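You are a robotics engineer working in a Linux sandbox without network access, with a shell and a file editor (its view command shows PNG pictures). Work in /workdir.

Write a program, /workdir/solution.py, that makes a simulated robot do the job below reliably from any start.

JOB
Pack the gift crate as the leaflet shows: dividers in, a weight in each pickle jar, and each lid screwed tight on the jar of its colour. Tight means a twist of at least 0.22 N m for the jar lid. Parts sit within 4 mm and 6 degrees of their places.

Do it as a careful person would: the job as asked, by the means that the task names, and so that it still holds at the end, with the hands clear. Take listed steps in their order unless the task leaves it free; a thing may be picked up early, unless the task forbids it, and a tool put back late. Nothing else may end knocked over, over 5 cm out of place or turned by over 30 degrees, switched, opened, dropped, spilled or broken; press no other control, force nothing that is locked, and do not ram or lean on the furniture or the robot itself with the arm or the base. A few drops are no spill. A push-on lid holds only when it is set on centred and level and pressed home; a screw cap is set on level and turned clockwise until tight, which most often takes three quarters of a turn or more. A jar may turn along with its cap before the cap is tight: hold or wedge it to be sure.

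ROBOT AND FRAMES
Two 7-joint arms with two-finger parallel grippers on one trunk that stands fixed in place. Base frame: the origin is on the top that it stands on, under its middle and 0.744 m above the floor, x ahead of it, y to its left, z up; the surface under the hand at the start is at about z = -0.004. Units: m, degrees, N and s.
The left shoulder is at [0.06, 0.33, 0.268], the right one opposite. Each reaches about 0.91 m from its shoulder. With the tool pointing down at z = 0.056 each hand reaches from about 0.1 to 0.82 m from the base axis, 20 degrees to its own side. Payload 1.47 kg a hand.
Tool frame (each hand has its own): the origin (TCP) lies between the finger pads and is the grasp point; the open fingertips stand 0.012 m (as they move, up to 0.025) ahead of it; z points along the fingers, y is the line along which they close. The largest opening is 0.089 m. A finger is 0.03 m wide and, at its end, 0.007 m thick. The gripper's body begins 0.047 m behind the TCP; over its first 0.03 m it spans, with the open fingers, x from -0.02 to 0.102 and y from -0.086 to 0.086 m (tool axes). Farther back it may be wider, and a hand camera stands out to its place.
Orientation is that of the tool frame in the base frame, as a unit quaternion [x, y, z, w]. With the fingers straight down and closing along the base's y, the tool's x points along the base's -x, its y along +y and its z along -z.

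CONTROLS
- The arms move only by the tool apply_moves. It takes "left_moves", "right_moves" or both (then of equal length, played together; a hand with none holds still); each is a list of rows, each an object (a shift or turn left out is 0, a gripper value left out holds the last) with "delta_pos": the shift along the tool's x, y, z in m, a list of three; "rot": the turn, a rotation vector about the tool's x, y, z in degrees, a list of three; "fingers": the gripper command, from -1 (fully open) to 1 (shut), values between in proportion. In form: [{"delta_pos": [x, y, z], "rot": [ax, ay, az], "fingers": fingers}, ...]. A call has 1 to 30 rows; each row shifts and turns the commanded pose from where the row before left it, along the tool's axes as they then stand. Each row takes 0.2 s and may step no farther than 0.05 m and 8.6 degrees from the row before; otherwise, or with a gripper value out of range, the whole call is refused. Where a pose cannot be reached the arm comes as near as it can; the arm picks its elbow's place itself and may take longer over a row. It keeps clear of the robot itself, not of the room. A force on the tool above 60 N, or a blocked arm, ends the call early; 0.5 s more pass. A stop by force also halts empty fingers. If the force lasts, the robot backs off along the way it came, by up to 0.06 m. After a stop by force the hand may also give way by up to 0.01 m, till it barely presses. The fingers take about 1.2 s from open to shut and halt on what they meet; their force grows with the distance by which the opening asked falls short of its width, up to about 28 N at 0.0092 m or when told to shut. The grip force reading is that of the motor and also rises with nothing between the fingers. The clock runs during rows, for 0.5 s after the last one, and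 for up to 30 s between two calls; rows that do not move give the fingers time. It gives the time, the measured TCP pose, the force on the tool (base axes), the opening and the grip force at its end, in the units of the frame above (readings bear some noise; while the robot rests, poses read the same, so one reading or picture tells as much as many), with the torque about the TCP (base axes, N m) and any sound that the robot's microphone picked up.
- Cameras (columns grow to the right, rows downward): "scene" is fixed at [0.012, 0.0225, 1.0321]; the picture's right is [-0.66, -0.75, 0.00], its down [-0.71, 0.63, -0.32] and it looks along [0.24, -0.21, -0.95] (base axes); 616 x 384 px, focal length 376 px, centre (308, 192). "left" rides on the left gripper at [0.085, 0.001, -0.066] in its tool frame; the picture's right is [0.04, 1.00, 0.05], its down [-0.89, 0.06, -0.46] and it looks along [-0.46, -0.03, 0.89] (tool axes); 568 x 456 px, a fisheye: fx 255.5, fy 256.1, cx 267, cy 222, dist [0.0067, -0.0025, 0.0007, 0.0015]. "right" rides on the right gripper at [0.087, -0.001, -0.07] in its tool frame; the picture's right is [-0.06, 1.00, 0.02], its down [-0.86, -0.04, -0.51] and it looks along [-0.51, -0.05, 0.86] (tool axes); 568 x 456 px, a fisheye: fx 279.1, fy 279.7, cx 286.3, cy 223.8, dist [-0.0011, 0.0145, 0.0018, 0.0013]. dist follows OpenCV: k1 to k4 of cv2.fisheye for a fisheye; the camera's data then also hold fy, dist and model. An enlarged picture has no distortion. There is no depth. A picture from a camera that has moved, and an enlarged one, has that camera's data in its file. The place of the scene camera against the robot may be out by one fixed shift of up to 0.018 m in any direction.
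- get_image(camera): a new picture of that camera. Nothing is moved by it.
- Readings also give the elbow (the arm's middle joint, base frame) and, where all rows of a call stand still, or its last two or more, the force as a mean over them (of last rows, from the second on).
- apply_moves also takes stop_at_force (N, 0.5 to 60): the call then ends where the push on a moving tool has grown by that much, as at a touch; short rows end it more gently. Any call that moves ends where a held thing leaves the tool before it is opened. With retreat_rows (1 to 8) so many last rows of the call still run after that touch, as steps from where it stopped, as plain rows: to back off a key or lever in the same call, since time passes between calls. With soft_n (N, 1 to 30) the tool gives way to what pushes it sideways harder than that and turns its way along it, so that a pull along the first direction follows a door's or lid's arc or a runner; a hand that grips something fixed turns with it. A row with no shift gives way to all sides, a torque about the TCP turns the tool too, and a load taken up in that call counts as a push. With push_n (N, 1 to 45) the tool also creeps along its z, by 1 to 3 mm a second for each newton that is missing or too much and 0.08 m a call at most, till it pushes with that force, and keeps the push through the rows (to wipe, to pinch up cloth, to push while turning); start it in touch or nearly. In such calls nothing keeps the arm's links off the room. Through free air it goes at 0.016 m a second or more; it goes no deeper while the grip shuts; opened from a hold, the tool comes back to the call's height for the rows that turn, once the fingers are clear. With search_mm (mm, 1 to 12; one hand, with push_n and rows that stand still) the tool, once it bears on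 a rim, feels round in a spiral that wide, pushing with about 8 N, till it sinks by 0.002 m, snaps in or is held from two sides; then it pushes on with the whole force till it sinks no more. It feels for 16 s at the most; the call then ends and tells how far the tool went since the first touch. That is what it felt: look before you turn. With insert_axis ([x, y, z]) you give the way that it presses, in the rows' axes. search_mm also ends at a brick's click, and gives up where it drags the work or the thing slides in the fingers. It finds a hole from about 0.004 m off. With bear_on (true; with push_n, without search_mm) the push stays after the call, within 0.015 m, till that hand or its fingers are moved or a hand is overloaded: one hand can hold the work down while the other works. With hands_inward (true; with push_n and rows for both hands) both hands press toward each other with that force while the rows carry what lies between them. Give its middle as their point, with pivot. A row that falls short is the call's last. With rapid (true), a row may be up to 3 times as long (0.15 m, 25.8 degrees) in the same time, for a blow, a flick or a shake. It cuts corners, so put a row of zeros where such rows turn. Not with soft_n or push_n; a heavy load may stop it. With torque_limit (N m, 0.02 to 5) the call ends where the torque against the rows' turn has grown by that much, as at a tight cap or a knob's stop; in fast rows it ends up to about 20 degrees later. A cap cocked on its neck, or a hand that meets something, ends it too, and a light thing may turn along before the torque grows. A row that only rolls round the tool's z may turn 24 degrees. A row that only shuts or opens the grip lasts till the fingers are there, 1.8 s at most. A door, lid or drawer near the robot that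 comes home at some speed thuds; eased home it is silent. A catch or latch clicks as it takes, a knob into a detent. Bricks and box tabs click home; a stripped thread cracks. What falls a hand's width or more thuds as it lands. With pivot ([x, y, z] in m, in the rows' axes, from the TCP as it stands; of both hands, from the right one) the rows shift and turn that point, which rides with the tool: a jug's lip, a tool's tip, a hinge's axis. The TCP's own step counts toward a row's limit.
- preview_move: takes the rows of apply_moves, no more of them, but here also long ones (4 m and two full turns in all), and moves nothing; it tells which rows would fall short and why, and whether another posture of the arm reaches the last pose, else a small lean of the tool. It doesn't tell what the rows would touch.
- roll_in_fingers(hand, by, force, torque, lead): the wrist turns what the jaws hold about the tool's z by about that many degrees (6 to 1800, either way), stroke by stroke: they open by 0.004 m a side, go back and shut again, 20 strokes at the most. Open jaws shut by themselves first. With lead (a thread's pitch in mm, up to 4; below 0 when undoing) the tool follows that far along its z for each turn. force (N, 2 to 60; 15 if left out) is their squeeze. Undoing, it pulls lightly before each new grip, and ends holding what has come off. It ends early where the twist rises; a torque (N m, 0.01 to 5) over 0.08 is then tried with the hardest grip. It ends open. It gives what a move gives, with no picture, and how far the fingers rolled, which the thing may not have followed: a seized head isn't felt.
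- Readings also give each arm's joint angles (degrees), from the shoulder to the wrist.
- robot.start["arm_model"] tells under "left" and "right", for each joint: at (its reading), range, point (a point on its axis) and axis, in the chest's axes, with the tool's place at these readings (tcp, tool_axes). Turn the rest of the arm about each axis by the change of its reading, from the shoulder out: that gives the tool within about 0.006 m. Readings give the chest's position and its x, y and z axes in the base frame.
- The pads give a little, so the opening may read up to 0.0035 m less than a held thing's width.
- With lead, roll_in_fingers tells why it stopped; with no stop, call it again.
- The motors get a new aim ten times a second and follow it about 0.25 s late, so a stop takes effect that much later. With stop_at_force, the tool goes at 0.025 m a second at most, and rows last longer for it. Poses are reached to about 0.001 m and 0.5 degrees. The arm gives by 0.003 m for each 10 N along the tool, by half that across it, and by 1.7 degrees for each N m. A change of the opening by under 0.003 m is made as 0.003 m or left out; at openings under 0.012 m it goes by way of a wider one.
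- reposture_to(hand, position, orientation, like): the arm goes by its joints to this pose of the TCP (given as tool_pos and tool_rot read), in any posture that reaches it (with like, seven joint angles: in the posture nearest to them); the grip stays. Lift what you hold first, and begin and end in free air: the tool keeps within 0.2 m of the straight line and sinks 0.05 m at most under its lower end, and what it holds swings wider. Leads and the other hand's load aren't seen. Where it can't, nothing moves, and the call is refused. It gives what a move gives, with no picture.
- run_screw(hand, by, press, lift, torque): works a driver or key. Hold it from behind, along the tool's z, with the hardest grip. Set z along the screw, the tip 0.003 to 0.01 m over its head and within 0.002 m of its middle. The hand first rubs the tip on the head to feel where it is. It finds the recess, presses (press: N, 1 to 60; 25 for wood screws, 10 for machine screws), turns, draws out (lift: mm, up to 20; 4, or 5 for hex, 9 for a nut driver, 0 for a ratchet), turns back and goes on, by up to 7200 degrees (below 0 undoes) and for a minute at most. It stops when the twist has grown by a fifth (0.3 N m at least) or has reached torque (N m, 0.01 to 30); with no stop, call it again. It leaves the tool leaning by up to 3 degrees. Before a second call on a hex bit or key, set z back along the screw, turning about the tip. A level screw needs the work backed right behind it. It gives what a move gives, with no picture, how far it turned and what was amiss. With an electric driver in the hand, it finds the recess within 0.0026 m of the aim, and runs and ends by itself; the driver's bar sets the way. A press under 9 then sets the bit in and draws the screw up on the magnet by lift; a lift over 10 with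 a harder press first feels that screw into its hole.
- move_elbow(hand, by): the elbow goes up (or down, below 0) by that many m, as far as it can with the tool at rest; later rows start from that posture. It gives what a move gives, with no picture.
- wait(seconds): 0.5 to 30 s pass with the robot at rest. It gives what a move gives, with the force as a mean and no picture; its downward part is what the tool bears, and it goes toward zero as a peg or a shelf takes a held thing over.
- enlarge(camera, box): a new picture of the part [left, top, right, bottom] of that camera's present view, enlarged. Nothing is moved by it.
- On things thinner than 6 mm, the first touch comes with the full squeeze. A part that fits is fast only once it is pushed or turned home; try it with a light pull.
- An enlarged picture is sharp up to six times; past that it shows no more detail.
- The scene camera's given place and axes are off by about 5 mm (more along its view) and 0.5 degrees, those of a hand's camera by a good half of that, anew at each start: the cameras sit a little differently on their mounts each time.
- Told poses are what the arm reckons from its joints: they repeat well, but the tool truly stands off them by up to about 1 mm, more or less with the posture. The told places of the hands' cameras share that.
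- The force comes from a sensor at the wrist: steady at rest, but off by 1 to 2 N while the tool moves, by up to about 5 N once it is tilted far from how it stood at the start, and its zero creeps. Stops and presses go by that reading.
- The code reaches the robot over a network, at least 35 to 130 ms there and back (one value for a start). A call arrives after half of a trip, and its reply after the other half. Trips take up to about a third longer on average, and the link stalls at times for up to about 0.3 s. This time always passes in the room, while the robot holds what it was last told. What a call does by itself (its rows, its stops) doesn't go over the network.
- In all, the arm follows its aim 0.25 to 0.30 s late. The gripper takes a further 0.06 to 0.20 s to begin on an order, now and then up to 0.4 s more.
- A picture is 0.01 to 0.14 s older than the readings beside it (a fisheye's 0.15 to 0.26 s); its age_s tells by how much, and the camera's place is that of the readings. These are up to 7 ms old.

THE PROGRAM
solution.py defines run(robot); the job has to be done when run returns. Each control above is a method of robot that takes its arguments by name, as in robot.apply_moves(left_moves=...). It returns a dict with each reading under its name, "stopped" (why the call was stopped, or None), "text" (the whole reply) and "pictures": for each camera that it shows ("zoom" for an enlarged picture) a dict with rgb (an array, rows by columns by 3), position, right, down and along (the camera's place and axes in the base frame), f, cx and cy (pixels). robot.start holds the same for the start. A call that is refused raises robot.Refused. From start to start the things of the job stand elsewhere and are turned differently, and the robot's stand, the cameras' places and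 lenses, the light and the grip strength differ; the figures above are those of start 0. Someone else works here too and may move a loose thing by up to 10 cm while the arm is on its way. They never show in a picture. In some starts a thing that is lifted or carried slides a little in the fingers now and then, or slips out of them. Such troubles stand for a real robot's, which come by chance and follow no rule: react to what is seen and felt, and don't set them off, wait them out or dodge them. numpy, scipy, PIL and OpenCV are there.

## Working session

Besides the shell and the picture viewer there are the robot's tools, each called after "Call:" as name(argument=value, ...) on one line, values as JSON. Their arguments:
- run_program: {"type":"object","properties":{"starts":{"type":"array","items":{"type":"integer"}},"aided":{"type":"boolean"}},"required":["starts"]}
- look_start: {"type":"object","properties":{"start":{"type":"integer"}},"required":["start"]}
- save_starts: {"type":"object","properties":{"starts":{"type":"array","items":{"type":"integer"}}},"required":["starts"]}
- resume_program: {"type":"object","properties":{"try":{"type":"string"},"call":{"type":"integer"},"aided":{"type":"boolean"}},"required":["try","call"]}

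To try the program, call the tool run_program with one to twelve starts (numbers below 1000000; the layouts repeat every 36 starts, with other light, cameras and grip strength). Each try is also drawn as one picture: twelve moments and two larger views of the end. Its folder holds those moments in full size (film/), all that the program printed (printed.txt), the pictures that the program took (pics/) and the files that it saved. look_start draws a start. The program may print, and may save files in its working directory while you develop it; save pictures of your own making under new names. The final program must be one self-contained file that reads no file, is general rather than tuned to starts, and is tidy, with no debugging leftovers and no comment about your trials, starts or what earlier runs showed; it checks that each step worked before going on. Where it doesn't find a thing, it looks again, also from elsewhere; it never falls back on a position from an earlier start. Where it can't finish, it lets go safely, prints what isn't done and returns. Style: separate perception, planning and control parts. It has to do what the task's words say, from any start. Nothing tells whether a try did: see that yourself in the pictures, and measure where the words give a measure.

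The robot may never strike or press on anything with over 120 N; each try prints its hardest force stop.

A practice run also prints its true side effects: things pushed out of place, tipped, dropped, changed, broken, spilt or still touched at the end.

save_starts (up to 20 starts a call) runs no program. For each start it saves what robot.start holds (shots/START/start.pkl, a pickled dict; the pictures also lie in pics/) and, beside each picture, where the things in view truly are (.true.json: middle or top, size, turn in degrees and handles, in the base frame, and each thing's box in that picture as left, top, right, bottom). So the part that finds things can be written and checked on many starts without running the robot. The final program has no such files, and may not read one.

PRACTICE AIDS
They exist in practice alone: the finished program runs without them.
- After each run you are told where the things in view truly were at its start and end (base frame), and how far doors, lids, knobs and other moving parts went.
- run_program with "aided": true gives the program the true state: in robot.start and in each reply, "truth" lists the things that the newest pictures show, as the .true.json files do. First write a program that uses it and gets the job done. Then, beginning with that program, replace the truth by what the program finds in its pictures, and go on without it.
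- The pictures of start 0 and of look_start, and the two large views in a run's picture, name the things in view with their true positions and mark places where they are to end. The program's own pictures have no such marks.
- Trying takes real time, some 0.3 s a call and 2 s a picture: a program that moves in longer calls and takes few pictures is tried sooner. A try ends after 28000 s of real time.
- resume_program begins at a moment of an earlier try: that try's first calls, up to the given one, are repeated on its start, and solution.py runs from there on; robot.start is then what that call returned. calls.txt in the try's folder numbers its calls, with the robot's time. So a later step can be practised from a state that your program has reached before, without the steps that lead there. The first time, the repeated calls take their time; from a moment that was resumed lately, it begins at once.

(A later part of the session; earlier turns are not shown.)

Call:
run_program(starts=[248,216,217,218,219,220,222,223,225,226,228,229])

```text
start 248: the program ran to its end; ended at 1795 s after 1097 calls; force stops 0; side effects: none; picture: runs/034_start248/film.png
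truly, at the start (base frame, m): long divider middle [0.461, 0.086, 0.03], turned -101.0 degrees; short divider middle [0.513, 0.082, 0.03], turned -100.0 degrees; mango pickle jar middle [0.486, 0.246, 0.047], turned 13.0 degrees; pickle weight middle [0.335, 0.235, 0.017], turned 19.0 degrees; lime pickle jar middle [0.48, -0.083, 0.047], turned 173.0 degrees; pickle weight middle [0.219, -0.064, 0.017], turned -127.0 degrees; chilli pickle jar middle [0.341, -0.049, 0.047], turned -25.0 degrees; pickle weight middle [0.547, 0.282, 0.017], turned -157.0 degrees; garlic pickle jar middle [0.247, -0.014, 0.047], turned -166.0 degrees; pickle weight middle [0.27, -0.188, 0.017], turned 161.0 degrees; jar lid middle [0.462, -0.168, 0.014], turned -66.0 degrees; jar lid middle [0.463, 0.448, 0.014], turned 154.0 degrees; jar lid middle [0.407, -0.114, 0.014], turned -64.0 degrees; jar lid middle [0.53, 0.4, 0.014], turned 101.0 degrees; gift crate middle [0.371, 0.107, 0.029], turned -100.0 degrees; pickle crate board middle [0.38, 0.106, 0.008], turned -100.0 degrees
truly, at the end (base frame, m): long divider middle [0.374, 0.106, 0.035], turned -103.0 degrees; short divider middle [0.374, 0.106, 0.035], turned -13.0 degrees; mango pickle jar middle [0.406, 0.127, 0.053], turned -13.0 degrees; pickle weight middle [0.355, 0.138, 0.082], turned 4.0 degrees; lime pickle jar middle [0.342, 0.085, 0.053], turned 165.0 degrees; chilli pickle jar middle [0.354, 0.138, 0.053], turned -15.0 degrees; pickle weight middle [0.394, 0.075, 0.082], turned -159.0 degrees; garlic pickle jar middle [0.394, 0.074, 0.053], turned 163.0 degrees; pickle weight middle [0.405, 0.127, 0.082], turned -149.0 degrees; jar lid middle [0.406, 0.127, 0.089], turned 36.0 degrees; jar lid middle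 [0.342, 0.085, 0.089], turned 78.0 degrees; jar lid middle [0.354, 0.138, 0.089], turned 21.0 degrees; jar lid middle [0.394, 0.074, 0.089], turned 110.0 degrees; striped towel middle [0.257, -0.381, 0.013], its own corners [[0.256, -0.332, -0.001], [0.137, -0.439, -0.001], [0.366, -0.467, -0.001], [0.371, -0.276, -0.001]], 36% lying open; checked napkin middle [0.439, 0.67, 0.01], its own corners [[0.484, 0.709, -0.003], [0.509, 0.617, -0.003], [0.401, 0.592, -0.003], [0.373, 0.778, -0.002]], 33% lying open; gift crate middle [0.374, 0.106, 0.029], turned -103.0 degrees
Trying again: the green jar is no longer where it was seen.
Looking for the purple jar, which slipped out of the fingers.
Trying again: the purple jar does not sit in its place.
The crate is packed and all lids are tight.

start 216: the program ran to its end; ended at 1898 s after 1099 calls; force stops 0; side effects: none; picture: runs/034_start216/film.png
truly, at the start (base frame, m): long divider middle [0.494, -0.155, 0.029], turned 84.0 degrees; short divider middle [0.451, -0.151, 0.029], turned 84.0 degrees; mango pickle jar middle [0.41, 0.003, 0.047], turned 15.0 degrees; pickle weight middle [0.268, 0.096, 0.016], turned 97.0 degrees; lime pickle jar middle [0.274, 0.002, 0.047], turned 99.0 degrees; pickle weight middle [0.263, -0.3, 0.016], turned 93.0 degrees; garlic pickle jar middle [0.347, -0.31, 0.047], turned -118.0 degrees; pickle weight middle [0.371, 0.151, 0.016], turned 99.0 degrees; chilli pickle jar middle [0.195, -0.318, 0.047], turned 178.0 degrees; pickle weight middle [0.22, -0.455, 0.016], turned -29.0 degrees; jar lid middle [0.275, -0.482, 0.014], turned 68.0 degrees; jar lid middle [0.438, -0.455, 0.014], turned -105.0 degrees; jar lid middle [0.455, 0.21,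 0.014], turned 66.0 degrees; jar lid middle [0.358, 0.236, 0.014], turned 155.0 degrees; pickle crate leaflet middle [0.622, -0.168, 0.129], turned -96.0 degrees; gift crate middle [0.337, -0.139, 0.029], turned -96.0 degrees
truly, at the end (base frame, m): long divider middle [0.338, -0.138, 0.035], turned 82.0 degrees; short divider middle [0.339, -0.138, 0.035], turned -8.0 degrees; mango pickle jar middle [0.372, -0.114, 0.053], turned -10.0 degrees; pickle weight middle [0.304, -0.165, 0.081], turned 43.0 degrees; lime pickle jar middle [0.305, -0.164, 0.053], turned 82.0 degrees; pickle weight middle [0.372, -0.114, 0.081], turned 63.0 degrees; garlic pickle jar middle [0.314, -0.105, 0.053], turned -100.0 degrees; pickle weight middle [0.313, -0.105, 0.081], turned 30.0 degrees; chilli pickle jar middle [0.364, -0.171, 0.053], turned -102.0 degrees; pickle weight middle [0.365, -0.172, 0.081], turned 49.0 degrees; jar lid middle [0.372, -0.114, 0.089], turned 164.0 degrees; jar lid middle [0.305, -0.164, 0.089], turned 42.0 degrees; jar lid middle [0.314, -0.105, 0.089], turned 57.0 degrees; jar lid middle [0.364, -0.171, 0.089], turned 54.0 degrees; checked napkin middle [0.361, 0.46, 0.01], its own corners [[0.41, 0.509, -0.003], [0.436, 0.406, 0.023], [0.337, 0.306, -0.003], [0.265, 0.564, -0.003]], 39% lying open; striped towel middle [0.244, -0.666, 0.018], its own corners [[0.245, -0.609, -0.002], [0.135, -0.735, -0.001], [0.343, -0.755, -0.001], [0.216, -0.598, 0.045]], 24% lying open
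Trying again: the weight has to be taken straight from above.
Trying again: the weight has to be taken straight from above.
Trying again: the weight is no longer where it was seen.
Trying again: the weight is no longer where it was seen.
Looking for the green lid, which slipped out of the fingers.
Trying again: the green lid for the green jar does not sit in its place.
The crate is packed and all lids are tight.

start 217: the program ran to its end; ended at 1809 s after 1074 calls; force stops 0; side effects: none; picture: runs/034_start217/film.png
truly, at the start (base frame, m): long divider middle [0.469, -0.067, 0.032], turned 79.0 degrees; short divider middle [0.444, -0.057, 0.032], turned 79.0 degrees; lime pickle jar middle [0.222, -0.188, 0.051], turned -128.0 degrees; pickle weight middle [0.272, 0.142, 0.019], turned -72.0 degrees; chilli pickle jar middle [0.384, -0.204, 0.051], turned -37.0 degrees; pickle weight middle [0.281, -0.203, 0.019], turned -174.0 degrees; garlic pickle jar middle [0.475, 0.107, 0.051], turned -55.0 degrees; pickle weight middle [0.575, 0.217, 0.012], turned -84.0 degrees; mango pickle jar middle [0.354, 0.142, 0.051], turned -26.0 degrees; pickle weight middle [0.193, -0.387, 0.013], turned -29.0 degrees; jar lid middle [0.329, -0.36, 0.016], turned 142.0 degrees; jar lid middle [0.395, -0.384, 0.016], turned -93.0 degrees; jar lid middle [0.54, 0.286, 0.016], turned 154.0 degrees; jar lid middle [0.414, 0.306, 0.016], turned -141.0 degrees; gift crate middle [0.339, -0.036, 0.031], turned -101.0 degrees; pickle crate board middle [0.348, -0.038, 0.01], turned -101.0 degrees
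truly, at the end (base frame, m): long divider middle [0.34, -0.036, 0.038], turned 75.0 degrees; short divider middle [0.341, -0.036, 0.038], turned -14.0 degrees; lime pickle jar middle [0.372, -0.016, 0.057], turned -105.0 degrees; pickle weight middle [0.372, -0.014, 0.087], turned -59.0 degrees; chilli pickle jar middle [0.307, -0.057, 0.057], turned -16.0 degrees; pickle weight middle [0.32, -0.003, 0.087], turned -134.0 degrees; garlic pickle jar middle [0.321, -0.003, 0.057], turned -107.0 degrees; pickle weight middle [0.308, -0.057, 0.087], turned 115.0 degrees; mango pickle jar middle [0.36, -0.069, 0.057], turned -109.0 degrees; pickle weight middle [0.36, -0.07, 0.087], turned 53.0 degrees; jar lid middle [0.372, -0.016, 0.095], turned -176.0 degrees; jar lid middle [0.307, -0.057, 0.095], turned 53.0 degrees; jar lid middle [0.321, -0.003, 0.095], turned 104.0 degrees; jar lid middle [0.36, -0.069, 0.095], turned -101.0 degrees; checked napkin middle [0.416, 0.557, 0.011], its own corners [[0.47, 0.602, -0.002], [0.487, 0.497, 0.024], [0.379, 0.406, -0.002], [0.331, 0.67, -0.002]], 39% lying open; striped towel middle [0.198, -0.553, 0.019], its own corners [[0.203, -0.496, -0.001], [0.082, -0.612, 0.0], [0.287, -0.65, 0.0], [0.176, -0.483, 0.046]], 24% lying open
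The crate is packed and all lids are tight.

start 218: the program ran to its end; ended at 1792 s after 1068 calls; force stops 0; side effects: none; picture: runs/034_start218/film.png
truly, at the start (base frame, m): long divider middle [0.508, 0.028, 0.03], turned 79.0 degrees; short divider middle [0.454, 0.048, 0.03], turned -125.0 degrees; lime pickle jar middle [0.248, 0.201, 0.049], turned 56.0 degrees; pickle weight middle [0.342, 0.201, 0.017], turned 147.0 degrees; mango pickle jar middle [0.211, -0.108, 0.049], turned -163.0 degrees; pickle weight middle [0.271, -0.17, 0.017], turned 55.0 degrees; chilli pickle jar middle [0.321, -0.093, 0.049], turned 56.0 degrees; pickle weight middle [0.402, 0.43, 0.017], turned -109.0 degrees; garlic pickle jar middle [0.431, 0.21, 0.049], turned -25.0 degrees; pickle weight middle [0.216, -0.259, 0.017], turned 142.0 degrees; jar lid middle [0.475, 0.39, 0.014], turned 118.0 degrees; jar lid middle [0.522, 0.261, 0.014], turned -160.0 degrees; jar lid middle [0.379, -0.154, 0.014], turned 171.0 degrees; jar lid middle [0.278, -0.274, 0.014], turned -13.0 degrees; gift crate middle [0.341, 0.067, 0.029], turned -100.0 degrees; pickle crate board middle [0.351, 0.066, 0.008], turned -100.0 degrees
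truly, at the end (base frame, m): long divider middle [0.343, 0.066, 0.036], turned 78.0 degrees; short divider middle [0.344, 0.066, 0.036], turned -12.0 degrees; lime pickle jar middle [0.379, 0.088, 0.054], turned 78.0 degrees; pickle weight middle [0.38, 0.088, 0.085], turned 155.0 degrees; mango pickle jar middle [0.307, 0.044, 0.054], turned 168.0 degrees; pickle weight middle [0.32, 0.1, 0.085], turned 103.0 degrees; chilli pickle jar middle [0.321, 0.1, 0.054], turned -14.0 degrees; pickle weight middle [0.307, 0.043, 0.085], turned -135.0 degrees; garlic pickle jar middle [0.365, 0.031, 0.054], turned -107.0 degrees; pickle weight middle [0.365, 0.03, 0.085], turned 131.0 degrees; jar lid middle [0.379, 0.088, 0.092], turned 56.0 degrees; jar lid middle [0.307, 0.044, 0.092], turned 2.0 degrees; jar lid middle [0.321, 0.1, 0.092], turned 176.0 degrees; jar lid middle [0.365, 0.031, 0.092], turned 10.0 degrees; striped towel middle [0.215, -0.454, 0.018], its own corners [[0.219, -0.396, -0.002], [0.101, -0.515, -0.002], [0.307, -0.548, -0.002], [0.191, -0.383, 0.045]], 24% lying open; checked napkin middle [0.403, 0.663, 0.009], its own corners [[0.455, 0.709, -0.004], [0.474, 0.604, 0.022], [0.37, 0.51, -0.004], [0.314, 0.773, -0.003]], 39% lying open
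Trying again: the weight has to be taken straight from above.
Looking for the red lid, which slipped out of the fingers.
Trying again: the red lid for the red jar does not sit in its place.
Trying again: the purple lid has to be taken straight from above.
Looking for the purple lid, which slipped out of the fingers.
Trying again: the purple lid for the purple jar does not sit in its place.
The crate is packed and all lids are tight.

start 219: the program ran to its end; ended at 1706 s after 996 calls; force stops 0; side effects: none; picture: runs/034_start219/film.png
truly, at the start (base frame, m): long divider middle [0.467, -0.092, 0.026], turned 92.0 degrees; short divider middle [0.425, -0.094, 0.026], turned 92.0 degrees; lime pickle jar middle [0.26, -0.252, 0.045], turned -80.0 degrees; pickle weight middle [0.217, 0.0, 0.012], turned -83.0 degrees; chilli pickle jar middle [0.352, -0.266, 0.045], turned -128.0 degrees; pickle weight middle [0.254, -0.306, 0.012], turned -158.0 degrees; mango pickle jar middle [0.188, 0.084, 0.045], turned -103.0 degrees; pickle weight middle [0.349, 0.195, 0.012], turned -156.0 degrees; garlic pickle jar middle [0.297, 0.02, 0.045], turned 29.0 degrees; pickle weight middle [0.274, -0.417, 0.012], turned 109.0 degrees; jar lid middle [0.34, 0.255, 0.01], turned 127.0 degrees; jar lid middle [0.452, 0.159, 0.01], turned -157.0 degrees; jar lid middle [0.41, -0.329, 0.01], turned -75.0 degrees; jar lid middle [0.475, -0.425, 0.01], turned -164.0 degrees; gift crate middle [0.314, -0.098, 0.025], turned -88.0 degrees; pickle crate leaflet middle [0.6, -0.086, 0.123], turned -88.0 degrees
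truly, at the end (base frame, m): long divider middle [0.317, -0.098, 0.032], turned 90.0 degrees; short divider middle [0.317, -0.098, 0.032], turned 1.0 degrees; lime pickle jar middle [0.344, -0.069, 0.05], turned -90.0 degrees; pickle weight middle [0.289, -0.129, 0.081], turned 26.0 degrees; chilli pickle jar middle [0.289, -0.128, 0.05], turned -92.0 degrees; mango pickle jar middle [0.289, -0.07, 0.05], turned -92.0 degrees; pickle weight middle [0.343, -0.069, 0.081], turned 145.0 degrees; garlic pickle jar middle [0.345, -0.126, 0.05], turned 86.0 degrees; pickle weight middle [0.288, -0.071, 0.081], turned -149.0 degrees; jar lid middle [0.344, -0.069, 0.088], turned 56.0 degrees; jar lid middle [0.289, -0.128, 0.088], turned 85.0 degrees; jar lid middle [0.289, -0.07, 0.088], turned 17.0 degrees; jar lid middle [0.345, -0.126, 0.088], turned -150.0 degrees; checked napkin middle [0.25, 0.497, 0.005], its own corners [[0.291, 0.553, -0.009], [0.332, 0.454, 0.018], [0.249, 0.341, -0.009], [0.14, 0.586, -0.008]], 39% lying open; striped towel middle [0.299, -0.634, 0.013], its own corners [[0.291, -0.577, -0.007], [0.2, -0.718, -0.006], [0.409, -0.707, -0.006], [0.261, -0.57, 0.04]], 24% lying open; gift crate middle [0.317, -0.099, 0.025], turned -89.0 degrees
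Trying again: the weight has to be taken straight from above.
The crate is packed and all lids are tight.

start 220: the program ran to its end; ended at 1584 s after 982 calls; force stops 0; side effects: jar weight3 was dropped, not set down; picture: runs/034_start220/film.png
truly, at the start (base frame, m): long divider middle [0.421, -0.056, 0.029], turned -95.0 degrees; short divider middle [0.444, -0.075, 0.029], turned -91.0 degrees; garlic pickle jar middle [0.308, 0.163, 0.047], turned 153.0 degrees; pickle weight middle [0.215, 0.116, 0.016], turned 137.0 degrees; mango pickle jar middle [0.401, 0.052, 0.047], turned 55.0 degrees; pickle weight middle [0.232, -0.222, 0.016], turned 147.0 degrees; chilli pickle jar middle [0.197, -0.172, 0.047], turned 163.0 degrees; pickle weight middle [0.328, 0.347, 0.004], turned -149.0 degrees; lime pickle jar middle [0.391, -0.205, 0.047], turned 68.0 degrees; pickle weight middle [0.24, -0.368, 0.016], turned -92.0 degrees; jar lid middle [0.456, 0.314, 0.013], turned 79.0 degrees; jar lid middle [0.452, -0.358, 0.013], turned -118.0 degrees; jar lid middle [0.464, 0.206, 0.013], turned 114.0 degrees; jar lid middle [0.31, -0.393, 0.013], turned 161.0 degrees; gift crate middle [0.31, -0.046, 0.028], turned -95.0 degrees; pickle crate board middle [0.32, -0.047, 0.007], turned -95.0 degrees
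truly, at the end (base frame, m): long divider middle [0.312, -0.047, 0.035], turned -94.0 degrees; short divider middle [0.312, -0.047, 0.035], turned 176.0 degrees; garlic pickle jar middle [0.343, -0.021, 0.053], turned 85.0 degrees; pickle weight middle [0.343, -0.021, 0.083], turned 59.0 degrees; mango pickle jar middle [0.282, -0.073, 0.053], turned -2.0 degrees; pickle weight middle [0.288, -0.017, 0.083], turned -157.0 degrees; chilli pickle jar middle [0.286, -0.017, 0.053], turned 173.0 degrees; pickle weight middle [0.344, 0.276, 0.017], turned 145.0 degrees; lime pickle jar middle [0.338, -0.077, 0.053], turned 88.0 degrees; pickle weight middle [0.281, -0.073, 0.083], turned -13.0 degrees; jar lid middle [0.456, 0.314, 0.013], turned 79.0 degrees; jar lid middle [0.452, -0.358, 0.013], turned -118.0 degrees; jar lid middle [0.464, 0.206, 0.013], turned 114.0 degrees; jar lid middle [0.31, -0.393, 0.013], turned 161.0 degrees; checked napkin middle [0.325, 0.552, 0.008], its own corners [[0.373, 0.602, -0.005], [0.401, 0.499, 0.021], [0.304, 0.398, -0.005], [0.227, 0.655, -0.005]], 39% lying open; striped towel middle [0.225, -0.576, 0.016], its own corners [[0.225, -0.518, -0.003], [0.117, -0.646, -0.003], [0.325, -0.663, -0.003], [0.196, -0.508, 0.044]], 24% lying open
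Looking for the red jar, which slipped out of the fingers.
Trying again: the red jar does not sit in its place.
Trying again: the weight has to be taken straight from above.
Trying again: the weight is no longer where it was seen.
Looking for the weight, which slipped out of the fingers.
Trying again: the weight for the yellow jar does not sit in its place.
Gave up: no loose weight was found. Not done: weight for the green jar, purple lid for the purple jar, yellow lid for the yellow jar, red lid for the red jar, green lid for the green jar.

start 222: the program ran to its end; ended at 2123 s after 1276 calls; force stops 0; side effects: none; picture: runs/034_start222/film.png
truly, at the start (base frame, m): long divider middle [0.471, 0.006, 0.031], turned 89.0 degrees; short divider middle [0.446, 0.03, 0.031], turned -85.0 degrees; lime pickle jar middle [0.393, 0.161, 0.05], turned -36.0 degrees; pickle weight middle [0.267, 0.249, 0.018], turned 37.0 degrees; mango pickle jar middle [0.248, 0.161, 0.05], turned -91.0 degrees; pickle weight middle [0.208, -0.148, 0.018], turned 44.0 degrees; chilli pickle jar middle [0.36, -0.145, 0.05], turned -18.0 degrees; pickle weight middle [0.489, 0.306, 0.018], turned -24.0 degrees; garlic pickle jar middle [0.279, -0.199, 0.05], turned 8.0 degrees; pickle weight middle [0.226, -0.344, 0.018], turned 160.0 degrees; jar lid middle [0.481, -0.346, 0.012], turned -69.0 degrees; jar lid middle [0.352, -0.228, 0.015], turned -172.0 degrees; jar lid middle [0.292, 0.365, 0.015], turned -155.0 degrees; jar lid middle [0.481, 0.386, 0.01], turned 168.0 degrees; gift crate middle [0.324, 0.009, 0.03], turned -91.0 degrees; pickle crate board middle [0.333, 0.009, 0.009], turned -91.0 degrees
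truly, at the end (base frame, m): long divider middle [0.325, 0.009, 0.037], turned 86.0 degrees; short divider middle [0.326, 0.009, 0.037], turned -4.0 degrees; lime pickle jar middle [0.355, 0.035, 0.056], turned -95.0 degrees; pickle weight middle [0.356, 0.035, 0.086], turned 60.0 degrees; mango pickle jar middle [0.296, -0.018, 0.056], turned -94.0 degrees; pickle weight middle [0.351, -0.02, 0.086], turned 54.0 degrees; chilli pickle jar middle [0.3, 0.038, 0.056], turned 84.0 degrees; pickle weight middle [0.294, -0.018, 0.086], turned -119.0 degrees; garlic pickle jar middle [0.35, -0.02, 0.056], turned -8.0 degrees; pickle weight middle [0.299, 0.038, 0.086], turned 122.0 degrees; jar lid middle [0.355, 0.035, 0.093], turned 88.0 degrees; jar lid middle [0.296, -0.018, 0.093], turned -50.0 degrees; jar lid middle [0.3, 0.038, 0.093], turned 127.0 degrees; jar lid middle [0.35, -0.02, 0.093], turned 123.0 degrees; striped towel middle [0.273, -0.524, 0.019], its own corners [[0.269, -0.467, -0.001], [0.169, -0.602, -0.001], [0.378, -0.605, -0.001], [0.239, -0.458, 0.046]], 24% lying open; checked napkin middle [0.3, 0.607, 0.01], its own corners [[0.345, 0.661, -0.003], [0.379, 0.559, 0.023], [0.289, 0.452, -0.003], [0.196, 0.704, -0.003]], 39% lying open
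Trying again: the red jar is no longer where it was seen.
Trying again: the weight has to be taken straight from above.
Looking for the weight, which slipped out of the fingers.
Trying again: the weight for the green jar does not sit in its place.
Trying again: the weight has to be taken straight from above.
Looking for the red lid, which slipped out of the fingers.
Trying again: the red lid for the red jar does not sit in its place.
The crate is packed and all lids are tight.

start 223: the program ran to its end; ended at 1699 s after 1032 calls; force stops 0; side effects: none; picture: runs/034_start223/film.png
truly, at the start (base frame, m): long divider middle [0.517, -0.005, 0.03], turned 94.0 degrees; short divider middle [0.46, -0.008, 0.03], turned 89.0 degrees; lime pickle jar middle [0.308, -0.16, 0.048], turned 57.0 degrees; pickle weight middle [0.292, 0.082, 0.016], turned 114.0 degrees; mango pickle jar middle [0.496, -0.15, 0.048], turned 93.0 degrees; pickle weight middle [0.258, -0.245, 0.016], turned -107.0 degrees; chilli pickle jar middle [0.498, 0.103, 0.048], turned -14.0 degrees; pickle weight middle [0.329, 0.233, 0.016], turned -167.0 degrees; garlic pickle jar middle [0.259, 0.199, 0.048], turned -28.0 degrees; pickle weight middle [0.306, -0.296, 0.016], turned -150.0 degrees; jar lid middle [0.365, -0.373, 0.014], turned -16.0 degrees; jar lid middle [0.526, -0.321, 0.014], turned -88.0 degrees; jar lid middle [0.5, 0.285, 0.014], turned -20.0 degrees; jar lid middle [0.44, 0.383, 0.002], turned 173.0 degrees; gift crate middle [0.37, -0.014, 0.029], turned -86.0 degrees; pickle crate board middle [0.379, -0.014, 0.008], turned -86.0 degrees
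truly, at the end (base frame, m): long divider middle [0.373, -0.015, 0.036], turned 91.0 degrees; short divider middle [0.373, -0.015, 0.036], turned 1.0 degrees; lime pickle jar middle [0.4, 0.013, 0.054], turned 89.0 degrees; pickle weight middle [0.346, -0.045, 0.084], turned -63.0 degrees; mango pickle jar middle [0.345, -0.044, 0.054], turned 91.0 degrees; pickle weight middle [0.401, -0.042, 0.084], turned -103.0 degrees; chilli pickle jar middle [0.345, 0.012, 0.054], turned -1.0 degrees; pickle weight middle [0.4, 0.013, 0.084], turned 118.0 degrees; garlic pickle jar middle [0.4, -0.042, 0.054], turned -93.0 degrees; pickle weight middle [0.345, 0.012, 0.084], turned -78.0 degrees; jar lid middle [0.4, 0.013, 0.092], turned 154.0 degrees; jar lid middle [0.345, -0.044, 0.092], turned -39.0 degrees; jar lid middle [0.345, 0.012, 0.092], turned 58.0 degrees; jar lid middle [0.4, -0.042, 0.092], turned 51.0 degrees; striped towel middle [0.367, -0.55, 0.017], its own corners [[0.358, -0.494, -0.003], [0.27, -0.637, -0.002], [0.479, -0.621, -0.002], [0.327, -0.488, 0.044]], 24% lying open; checked napkin middle [0.292, 0.579, 0.009], its own corners [[0.332, 0.636, -0.005], [0.375, 0.539, 0.022], [0.295, 0.423, -0.005], [0.18, 0.666, -0.004]], 39% lying open
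Trying again: the weight has to be taken straight from above.
Looking for the yellow lid, which slipped out of the fingers.
Trying again: the yellow lid for the yellow jar does not sit in its place.
The crate is packed and all lids are tight.

start 225: the program ran to its end; ended at 1928 s after 1126 calls; force stops 0; side effects: none; picture: runs/034_start225/film.png
truly, at the start (base frame, m): long divider middle [0.422, 0.069, 0.033], turned 87.0 degrees; short divider middle [0.461, 0.075, 0.033], turned 84.0 degrees; mango pickle jar middle [0.446, -0.133, 0.051], turned 116.0 degrees; pickle weight middle [0.22, 0.282, 0.02], turned -171.0 degrees; garlic pickle jar middle [0.395, 0.199, 0.051], turned 151.0 degrees; pickle weight middle [0.285, -0.062, 0.02], turned 146.0 degrees; lime pickle jar middle [0.281, 0.177, 0.051], turned -157.0 degrees; pickle weight middle [0.468, 0.406, 0.02], turned 47.0 degrees; chilli pickle jar middle [0.236, -0.14, 0.051], turned -123.0 degrees; pickle weight middle [0.267, -0.276, 0.02], turned 60.0 degrees; jar lid middle [0.507, -0.273, 0.017], turned 115.0 degrees; jar lid middle [0.394, 0.449, 0.006], turned 77.0 degrees; jar lid middle [0.364, -0.265, 0.017], turned 122.0 degrees; jar lid middle [0.43, 0.329, 0.017], turned -40.0 degrees; pickle crate leaflet middle [0.619, 0.128, 0.132], turned -89.0 degrees; gift crate middle [0.33, 0.06, 0.032], turned -88.0 degrees
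truly, at the end (base frame, m): long divider middle [0.331, 0.061, 0.038], turned 89.0 degrees; short divider middle [0.331, 0.061, 0.038], turned 179.0 degrees; mango pickle jar middle [0.36, 0.088, 0.056], turned 179.0 degrees; pickle weight middle [0.304, 0.088, 0.085], turned 170.0 degrees; garlic pickle jar middle [0.302, 0.034, 0.056], turned 89.0 degrees; pickle weight middle [0.361, 0.089, 0.085], turned -120.0 degrees; lime pickle jar middle [0.304, 0.088, 0.056], turned 177.0 degrees; pickle weight middle [0.301, 0.033, 0.085], turned -61.0 degrees; chilli pickle jar middle [0.358, 0.033, 0.056], turned -95.0 degrees; pickle weight middle [0.359, 0.034, 0.085], turned 118.0 degrees; jar lid middle [0.36, 0.088, 0.093], turned 175.0 degrees; jar lid middle [0.302, 0.034, 0.093], turned -132.0 degrees; jar lid middle [0.304, 0.088, 0.093], turned 165.0 degrees; jar lid middle [0.358, 0.033, 0.093], turned -165.0 degrees; striped towel middle [0.309, -0.475, 0.021], its own corners [[0.302, -0.419, 0.001], [0.209, -0.558, 0.002], [0.418, -0.55, 0.002], [0.272, -0.411, 0.048]], 24% lying open; checked napkin middle [0.272, 0.656, 0.013], its own corners [[0.315, 0.712, 0.0], [0.354, 0.613, 0.026], [0.27, 0.5, 0.0], [0.164, 0.747, 0.0]], 39% lying open
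Trying again: the weight has to be taken straight from above.
Trying again: the weight is no longer where it was seen.
Trying again: the weight has to be taken straight from above.
The crate is packed and all lids are tight.

start 226: the program ran to its end; ended at 2023 s after 1239 calls; force stops 0; side effects: none; picture: runs/034_start226/film.png
truly, at the start (base frame, m): long divider middle [0.483, -0.03, 0.024], turned 84.0 degrees; short divider middle [0.441, -0.026, 0.024], turned 84.0 degrees; garlic pickle jar middle [0.295, 0.114, 0.042], turned 126.0 degrees; pickle weight middle [0.318, 0.229, 0.011], turned 133.0 degrees; mango pickle jar middle [0.243, -0.15, 0.042], turned -117.0 degrees; pickle weight middle [0.29, -0.23, 0.011], turned -55.0 degrees; chilli pickle jar middle [0.431, 0.145, 0.042], turned -135.0 degrees; pickle weight middle [0.511, 0.3, 0.011], turned -128.0 degrees; lime pickle jar middle [0.424, -0.129, 0.042], turned 166.0 degrees; pickle weight middle [0.233, -0.373, 0.011], turned 166.0 degrees; jar lid middle [0.424, -0.316, 0.009], turned 5.0 degrees; jar lid middle [0.487, -0.322, 0.005], turned -166.0 degrees; jar lid middle [0.32, 0.299, 0.009], turned -12.0 degrees; jar lid middle [0.43, 0.237, 0.009], turned 66.0 degrees; gift crate middle [0.328, -0.015, 0.023], turned -96.0 degrees; pickle crate board middle [0.338, -0.016, 0.003], turned -96.0 degrees
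truly, at the end (base frame, m): long divider middle [0.328, -0.011, 0.03], turned 82.0 degrees; short divider middle [0.329, -0.01, 0.03], turned -8.0 degrees; garlic pickle jar middle [0.361, 0.013, 0.048], turned 82.0 degrees; pickle weight middle [0.303, 0.021, 0.077], turned 48.0 degrees; mango pickle jar middle [0.296, -0.037, 0.048], turned -97.0 degrees; pickle weight middle [0.36, 0.013, 0.077], turned -2.0 degrees; chilli pickle jar middle [0.304, 0.022, 0.048], turned -100.0 degrees; pickle weight middle [0.353, -0.042, 0.077], turned 132.0 degrees; lime pickle jar middle [0.353, -0.043, 0.048], turned 168.0 degrees; pickle weight middle [0.294, -0.037, 0.077], turned -133.0 degrees; jar lid middle [0.361, 0.013, 0.084], turned -9.0 degrees; jar lid middle [0.296, -0.037, 0.084], turned -31.0 degrees; jar lid middle [0.304, 0.022, 0.084], turned -146.0 degrees; jar lid middle [0.353, -0.043, 0.084], turned -56.0 degrees; striped towel middle [0.239, -0.543, 0.013], its own corners [[0.239, -0.486, -0.007], [0.13, -0.613, -0.007], [0.338, -0.631, -0.006], [0.21, -0.475, 0.04]], 24% lying open; checked napkin middle [0.347, 0.583, 0.005], its own corners [[0.396, 0.633, -0.009], [0.423, 0.53, 0.018], [0.325, 0.429, -0.009], [0.251, 0.687, -0.008]], 39% lying open
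Trying again: the purple jar does not sit in its place.
Trying again: the purple jar does not go into its place.
Trying again: the weight has to be taken straight from above.
Trying again: the purple lid is no longer where it was seen.
The crate is packed and all lids are tight.

start 228: the program ran to its end; ended at 1622 s after 966 calls; force stops 0; side effects: none; picture: runs/034_start228/film.png
truly, at the start (base frame, m): long divider middle [0.517, 0.078, 0.032], turned 99.0 degrees; short divider middle [0.474, 0.071, 0.032], turned 99.0 degrees; chilli pickle jar middle [0.379, 0.21, 0.05], turned 160.0 degrees; pickle weight middle [0.28, 0.25, 0.019], turned 5.0 degrees; garlic pickle jar middle [0.523, -0.083, 0.05], turned 108.0 degrees; pickle weight middle [0.372, -0.185, 0.019], turned 27.0 degrees; lime pickle jar middle [0.281, 0.166, 0.05], turned 7.0 degrees; pickle weight middle [0.303, 0.414, 0.019], turned -139.0 degrees; mango pickle jar middle [0.325, -0.097, 0.05], turned -131.0 degrees; pickle weight middle [0.365, -0.275, 0.019], turned -48.0 degrees; jar lid middle [0.497, 0.319, 0.017], turned -118.0 degrees; jar lid middle [0.552, -0.256, 0.017], turned -79.0 degrees; jar lid middle [0.386, 0.327, 0.017], turned -2.0 degrees; jar lid middle [0.441, -0.14, 0.017], turned 100.0 degrees; gift crate middle [0.362, 0.055, 0.031], turned -81.0 degrees; pickle crate board middle [0.371, 0.056, 0.01], turned -81.0 degrees
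truly, at the end (base frame, m): long divider middle [0.362, 0.055, 0.038], turned 96.0 degrees; short divider middle [0.363, 0.056, 0.038], turned -174.0 degrees; chilli pickle jar middle [0.389, 0.088, 0.056], turned 95.0 degrees; pickle weight middle [0.329, 0.08, 0.085], turned -66.0 degrees; garlic pickle jar middle [0.337, 0.022, 0.056], turned 96.0 degrees; pickle weight middle [0.335, 0.022, 0.085], turned 3.0 degrees; lime pickle jar middle [0.331, 0.081, 0.056], turned 4.0 degrees; pickle weight middle [0.395, 0.03, 0.085], turned 118.0 degrees; mango pickle jar middle [0.394, 0.029, 0.056], turned -88.0 degrees; pickle weight middle [0.39, 0.088, 0.085], turned -58.0 degrees; jar lid middle [0.389, 0.088, 0.093], turned 105.0 degrees; jar lid middle [0.337, 0.022, 0.093], turned 24.0 degrees; jar lid middle [0.331, 0.081, 0.093], turned -64.0 degrees; jar lid middle [0.394, 0.029, 0.093], turned 180.0 degrees; striped towel middle [0.404, -0.48, 0.02], its own corners [[0.39, -0.424, 0.0], [0.315, -0.574, 0.001], [0.521, -0.541, 0.001], [0.359, -0.42, 0.048]], 24% lying open; checked napkin middle [0.235, 0.64, 0.012], its own corners [[0.27, 0.7, -0.001], [0.321, 0.606, 0.025], [0.251, 0.485, -0.001], [0.116, 0.717, -0.001]], 39% lying open
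The crate is packed and all lids are tight.

start 229: the program ran to its end; ended at 1717 s after 1015 calls; force stops 0; side effects: none; picture: runs/034_start229/film.png
truly, at the start (base frame, m): long divider middle [0.482, -0.045, 0.024], turned 89.0 degrees; short divider middle [0.454, -0.061, 0.024], turned 92.0 degrees; mango pickle jar middle [0.413, 0.103, 0.042], turned -83.0 degrees; pickle weight middle [0.308, 0.114, 0.011], turned -127.0 degrees; lime pickle jar middle [0.442, -0.18, 0.042], turned -59.0 degrees; pickle weight middle [0.321, -0.278, 0.011], turned 156.0 degrees; garlic pickle jar middle [0.24, -0.23, 0.042], turned -12.0 degrees; pickle weight middle [0.348, 0.201, 0.011], turned 178.0 degrees; chilli pickle jar middle [0.325, 0.054, 0.042], turned 27.0 degrees; pickle weight middle [0.288, -0.411, 0.011], turned 144.0 degrees; jar lid middle [0.461, 0.213, 0.009], turned -90.0 degrees; jar lid middle [0.506, -0.385, 0.009], turned -100.0 degrees; jar lid middle [0.387, 0.165, 0.009], turned -144.0 degrees; jar lid middle [0.395, -0.379, 0.009], turned -120.0 degrees; pickle crate leaflet middle [0.63, -0.055, 0.123], turned -88.0 degrees; gift crate middle [0.343, -0.064, 0.023], turned -88.0 degrees
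truly, at the end (base frame, m): long divider middle [0.345, -0.062, 0.03], turned 90.0 degrees; short divider middle [0.345, -0.061, 0.03], turned 0.0 degrees; mango pickle jar middle [0.374, -0.034, 0.048], turned -92.0 degrees; pickle weight middle [0.315, -0.092, 0.076], turned 171.0 degrees; lime pickle jar middle [0.315, -0.09, 0.048], turned 0.0 degrees; pickle weight middle [0.318, -0.032, 0.076], turned -136.0 degrees; garlic pickle jar middle [0.317, -0.033, 0.048], turned 87.0 degrees; pickle weight middle [0.373, -0.033, 0.076], turned 120.0 degrees; chilli pickle jar middle [0.373, -0.09, 0.048], turned 85.0 degrees; pickle weight middle [0.372, -0.091, 0.076], turned 153.0 degrees; jar lid middle [0.374, -0.034, 0.084], turned -127.0 degrees; jar lid middle [0.315, -0.09, 0.084], turned -60.0 degrees; jar lid middle [0.317, -0.033, 0.084], turned -78.0 degrees; jar lid middle [0.373, -0.09, 0.084], turned 20.0 degrees; checked napkin middle [0.286, 0.532, 0.005], its own corners [[0.329, 0.588, -0.009], [0.368, 0.489, 0.018], [0.284, 0.376, -0.009], [0.178, 0.623, -0.008]], 39% lying open; striped towel middle [0.322, -0.599, 0.013], its own corners [[0.315, -0.543, -0.007], [0.222, -0.682, -0.007], [0.431, -0.674, -0.006], [0.284, -0.535, 0.04]], 24% lying open
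The crate is packed and all lids are tight.
```

```bash
cd /workdir; grep -c "leant\|blocked\|CLINGS" runs/034*/log.txt | tr '\n' ' '; echo; awk '/STEP purple jar/{f=1} /STEP yellow jar/{f=0} f' runs/034_start226/log.txt | grep -v "  > \|crate \|still there" | cut -c1-170 | head -60; grep "recognise weight\|SLIP" runs/034_start220/log.txt | cut -c1-150 | tail -22
```

```text
runs/034_start216/log.txt:0 runs/034_start217/log.txt:4 runs/034_start218/log.txt:0 runs/034_start219/log.txt:0 runs/034_start220/log.txt:0 runs/034_start222/log.txt:1 runs/034_start223/log.txt:0 runs/034_start225/log.txt:0 runs/034_start226/log.txt:0 runs/034_start228/log.txt:0 runs/034_start229/log.txt:0 runs/034_start248/log.txt:0 
216 t341 p54 STEP purple jar
222 t348 p56 recognise jar [243.3 -150.0 82.6 63.4 0.00 0.00 0.99] [0.91 0.92] 49.61 0.66
228 t356 p58 recognise jar [423.8 -129.7 82.2 76.2 0.00 0.00 0.98] [0.85 0.93] 111.80 0.29
237 t372 p60 recognise jar [293.5 113.7 80.8 36.6 0.00 0.00 0.97] [0.55 0.96] 263.60 0.46
237 t372 p60 found purple jar [293.5 113.7 80.8 36.6 0.00 0.00] None
237 t372 p60 grasp -2.85 [0.00 0.00 8.73 -75.0 0.00 0.00] 12.00
247 t387 p62 shut -0.30 0.04 -9.29
249 t388 p63 held [-0.21 -1.11 -9.21 75.0 -0.46 0.89] 0.91 [293.6 113.8 90.1 -38.2 0.07 -0.15] None
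259 t399 p66 steady purple jar [0.00 0.00 0.00] [360.0 12.3 215.3 -79.4 -0.13 -0.34] None
263 t410 p66 in purple jar [0.00 0.00 0.00 0.00 0.00 0.00] [-0.08 0.08 -0.84 -0.11 -0.01 -0.09]
268 t418 p66 seated [-0.06 -0.22 -1.44 -0.11 -0.01 -0.09]
279 t429 p68 confirm purple jar [0.28 0.69 0.26 -0.43 -2.08 1.40] [0.45 0.52] None
285 t434 p70 confirm purple jar [-0.33 0.58 -0.15 -0.77 -3.21 -0.26] [0.42 0.54] None
285 t434 p70 TROUBLE the purple jar does not sit in its place
285 t434 p70 STEP purple jar
291 t441 p72 recognise jar [360.3 11.3 87.0 55.6 0.00 0.00 1.00] [0.48 0.82] 229.30 0.22
291 t441 p72 found purple jar [360.3 11.3 87.0 55.6 0.00 0.00] None
291 t441 p72 grasp -2.91 [0.00 0.00 8.73 -105.0 0.00 0.00] 12.00
301 t455 p74 shut -0.80 -0.29 -9.23
303 t456 p75 held [0.09 -1.19 -9.16 105.4 0.18 -0.12] 0.66 [360.5 11.1 96.2 -49.5 0.05 0.10] None
313 t467 p78 steady purple jar [0.00 0.00 0.00] [361.0 12.1 214.6 -19.1 -0.15 -0.21] None
316 t475 p78 caught purple jar [0.00 0.00 0.00 0.00 0.00 0.00] [-0.80 -0.59 15.8 0.03 -0.22 0.11]
319 t478 p78 caught purple jar [1.20 0.00 0.00 0.00 0.00 0.00] [1.11 -0.30 15.5 0.03 0.12 -0.04]
322 t482 p78 caught purple jar [-1.20 0.00 0.00 0.00 0.00 0.00] [-1.46 0.62 15.9 0.03 0.12 -0.04]
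325 t486 p78 caught purple jar [0.60 1.04 0.00 0.00 0.00 0.00] [1.17 1.17 15.8 -0.09 -0.09 0.21]
328 t489 p78 caught purple jar [-0.60 -1.04 0.00 0.00 0.00 0.00] [-0.27 -0.62 15.8 0.03 0.00 -0.03]
331 t493 p78 caught purple jar [-0.60 1.04 0.00 0.00 0.00 0.00] [-0.66 0.66 15.9 0.03 0.00 -0.03]
334 t496 p78 caught purple jar [0.60 -1.04 0.00 0.00 0.00 0.00] [0.94 -0.83 15.5 0.03 0.00 -0.03]
337 t500 p78 caught purple jar [1.82 1.05 0.00 0.00 0.00 0.00] [1.72 1.02 15.3 0.03 0.00 -0.03]
340 t504 p78 caught purple jar [-1.82 -1.05 0.00 0.00 0.00 0.00] [-1.76 -0.82 15.8 0.03 0.00 -0.03]
343 t508 p78 caught purple jar [0.00 2.10 0.00 0.00 0.00 0.00] [-0.06 2.00 16.0 0.03 0.00 -0.03]
346 t512 p78 caught purple jar [-0.00 -2.10 0.00 0.00 0.00 0.00] [-0.00 -1.60 16.0 0.03 0.00 -0.03]
349 t516 p78 caught purple jar [-1.82 1.05 0.00 0.00 0.00 0.00] [-2.08 0.86 15.8 0.03 0.00 -0.03]
352 t520 p78 caught purple jar [1.82 -1.05 0.00 0.00 0.00 0.00] [2.15 -0.85 15.5 0.03 0.00 -0.03]
355 t524 p78 caught purple jar [1.40 2.42 0.00 0.00 0.00 0.00] [1.21 2.49 15.6 0.03 0.00 -0.03]
358 t528 p78 caught purple jar [-1.40 -2.42 0.00 0.00 0.00 0.00] [-1.95 -2.44 15.9 0.03 0.00 -0.03]
361 t532 p78 caught purple jar [-1.40 2.42 0.00 0.00 0.00 0.00] [-1.08 2.33 15.9 0.03 0.00 -0.03]
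364 t537 p78 caught purple jar [1.40 -2.42 0.00 0.00 0.00 0.00] [1.23 -2.36 15.3 -0.09 0.37 0.16]
367 t541 p78 caught purple jar [-2.80 0.00 0.00 0.00 0.00 0.00] [-3.12 -0.12 16.0 -0.09 0.00 -0.03]
370 t545 p78 caught purple jar [2.80 -0.00 0.00 0.00 0.00 0.00] [3.41 -0.26 15.1 -0.09 0.00 -0.03]
371 t546 p78 TROUBLE the purple jar does not go into its place
371 t546 p78 STEP purple jar
390 t574 p80 recognise jar [270.8 139.9 81.6 23.8 0.00 0.00 0.97] [0.93 0.85] 267.17 0.47
390 t574 p80 found purple jar [270.8 139.9 81.6 23.8 0.00 0.00] None
390 t574 p80 grasp -2.81 [0.00 0.00 8.73 -60.0 0.00 0.00] 12.00
400 t588 p82 shut -0.80 -0.30 -8.49
402 t589 p83 held [-0.55 -1.09 -9.03 60.5 0.21 0.84] 0.91 [271.2 139.8 90.1 -36.3 -0.18 -0.18] None
412 t600 p86 steady purple jar [0.00 0.00 0.00] [359.5 13.3 213.8 -64.0 -0.02 -0.26] None
416 t611 p86 in purple jar [0.00 0.00 0.00 0.00 0.00 0.00] [-0.40 0.45 0.41 0.05 -0.07 0.26]
421 t620 p86 seated [0.09 -0.28 -0.59 0.21 0.18 -0.01]
432 t631 p88 confirm purple jar [-0.16 -0.63 -1.09 0.48 -0.32 -0.47] [0.62 0.81] None
420 t667 p98 SLIP the red jar slipped out of the fingers [196.4 -171.8 193.9 73.0 -0.46 -0.22]
549 t899 p128 recognise weight [239.8 -368.3 27.0 0.00 0.00 0.00 0.99] [0.97 0.85] 79.29 0.14
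583 t954 p133 recognise weight [231.2 -221.9 25.4 0.00 0.00 0.00 1.00] [1.00 0.99] 94.63 0.09
598 t977 p137 recognise weight [214.4 115.4 25.8 0.00 0.00 0.00 1.01] [1.00 0.99] 84.51 0.11
641 t1036 p147 recognise weight [327.3 345.8 14.3 0.00 0.00 0.00 1.00] [1.00 0.97] 104.54 0.06
657 t1060 p150 SLIP the weight slipped out of the fingers [346.6 301.8 139.2 -14.6 0.38 0.18]
663 t1066 p152 recognise weight [342.1 281.0 20.0 0.00 -25.2 -22.2 1.00] [0.54 0.49] 69.44 0.15
669 t1076 p154 recognise weight [256.3 -198.5 29.6 0.00 0.00 0.00 1.00] [0.02 0.02] 48.95 0.35
678 t1093 p156 recognise weight [364.0 -241.8 25.9 0.00 0.00 0.00 1.00] [1.00 0.95] 78.57 0.15
762 t1220 p179 recognise weight [264.1 437.0 15.1 0.00 0.00 0.00 1.00] [0.24 0.35] 76.42 0.13
770 t1231 p181 recognise weight [317.3 -219.2 26.4 0.00 0.00 0.00 1.00] [0.93 0.97] 78.82 0.07
854 t1356 p204 recognise weight [264.4 437.1 14.8 0.00 0.00 0.00 1.00] [0.28 0.32] 78.41 0.13
907 t1454 p219 recognise weight [292.6 413.9 12.4 0.00 8.71 -19.3 1.00] [0.25 0.45] 76.83 0.13
913 t1463 p221 recognise weight [279.3 470.7 17.1 -0.00 2.12 -29.9 1.00] [0.47 0.43] 76.90 0.13
919 t1472 p223 recognise weight [235.7 462.4 18.0 0.00 0.00 0.00 1.00] [0.29 0.35] 78.95 0.12
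974 t1571 p238 recognise weight [263.9 437.1 14.6 0.00 0.00 0.00 1.00] [0.25 0.33] 76.32 0.13
980 t1580 p240 recognise weight [287.2 472.9 16.4 0.00 0.00 0.00 1.00] [0.36 0.27] 75.23 0.13
```

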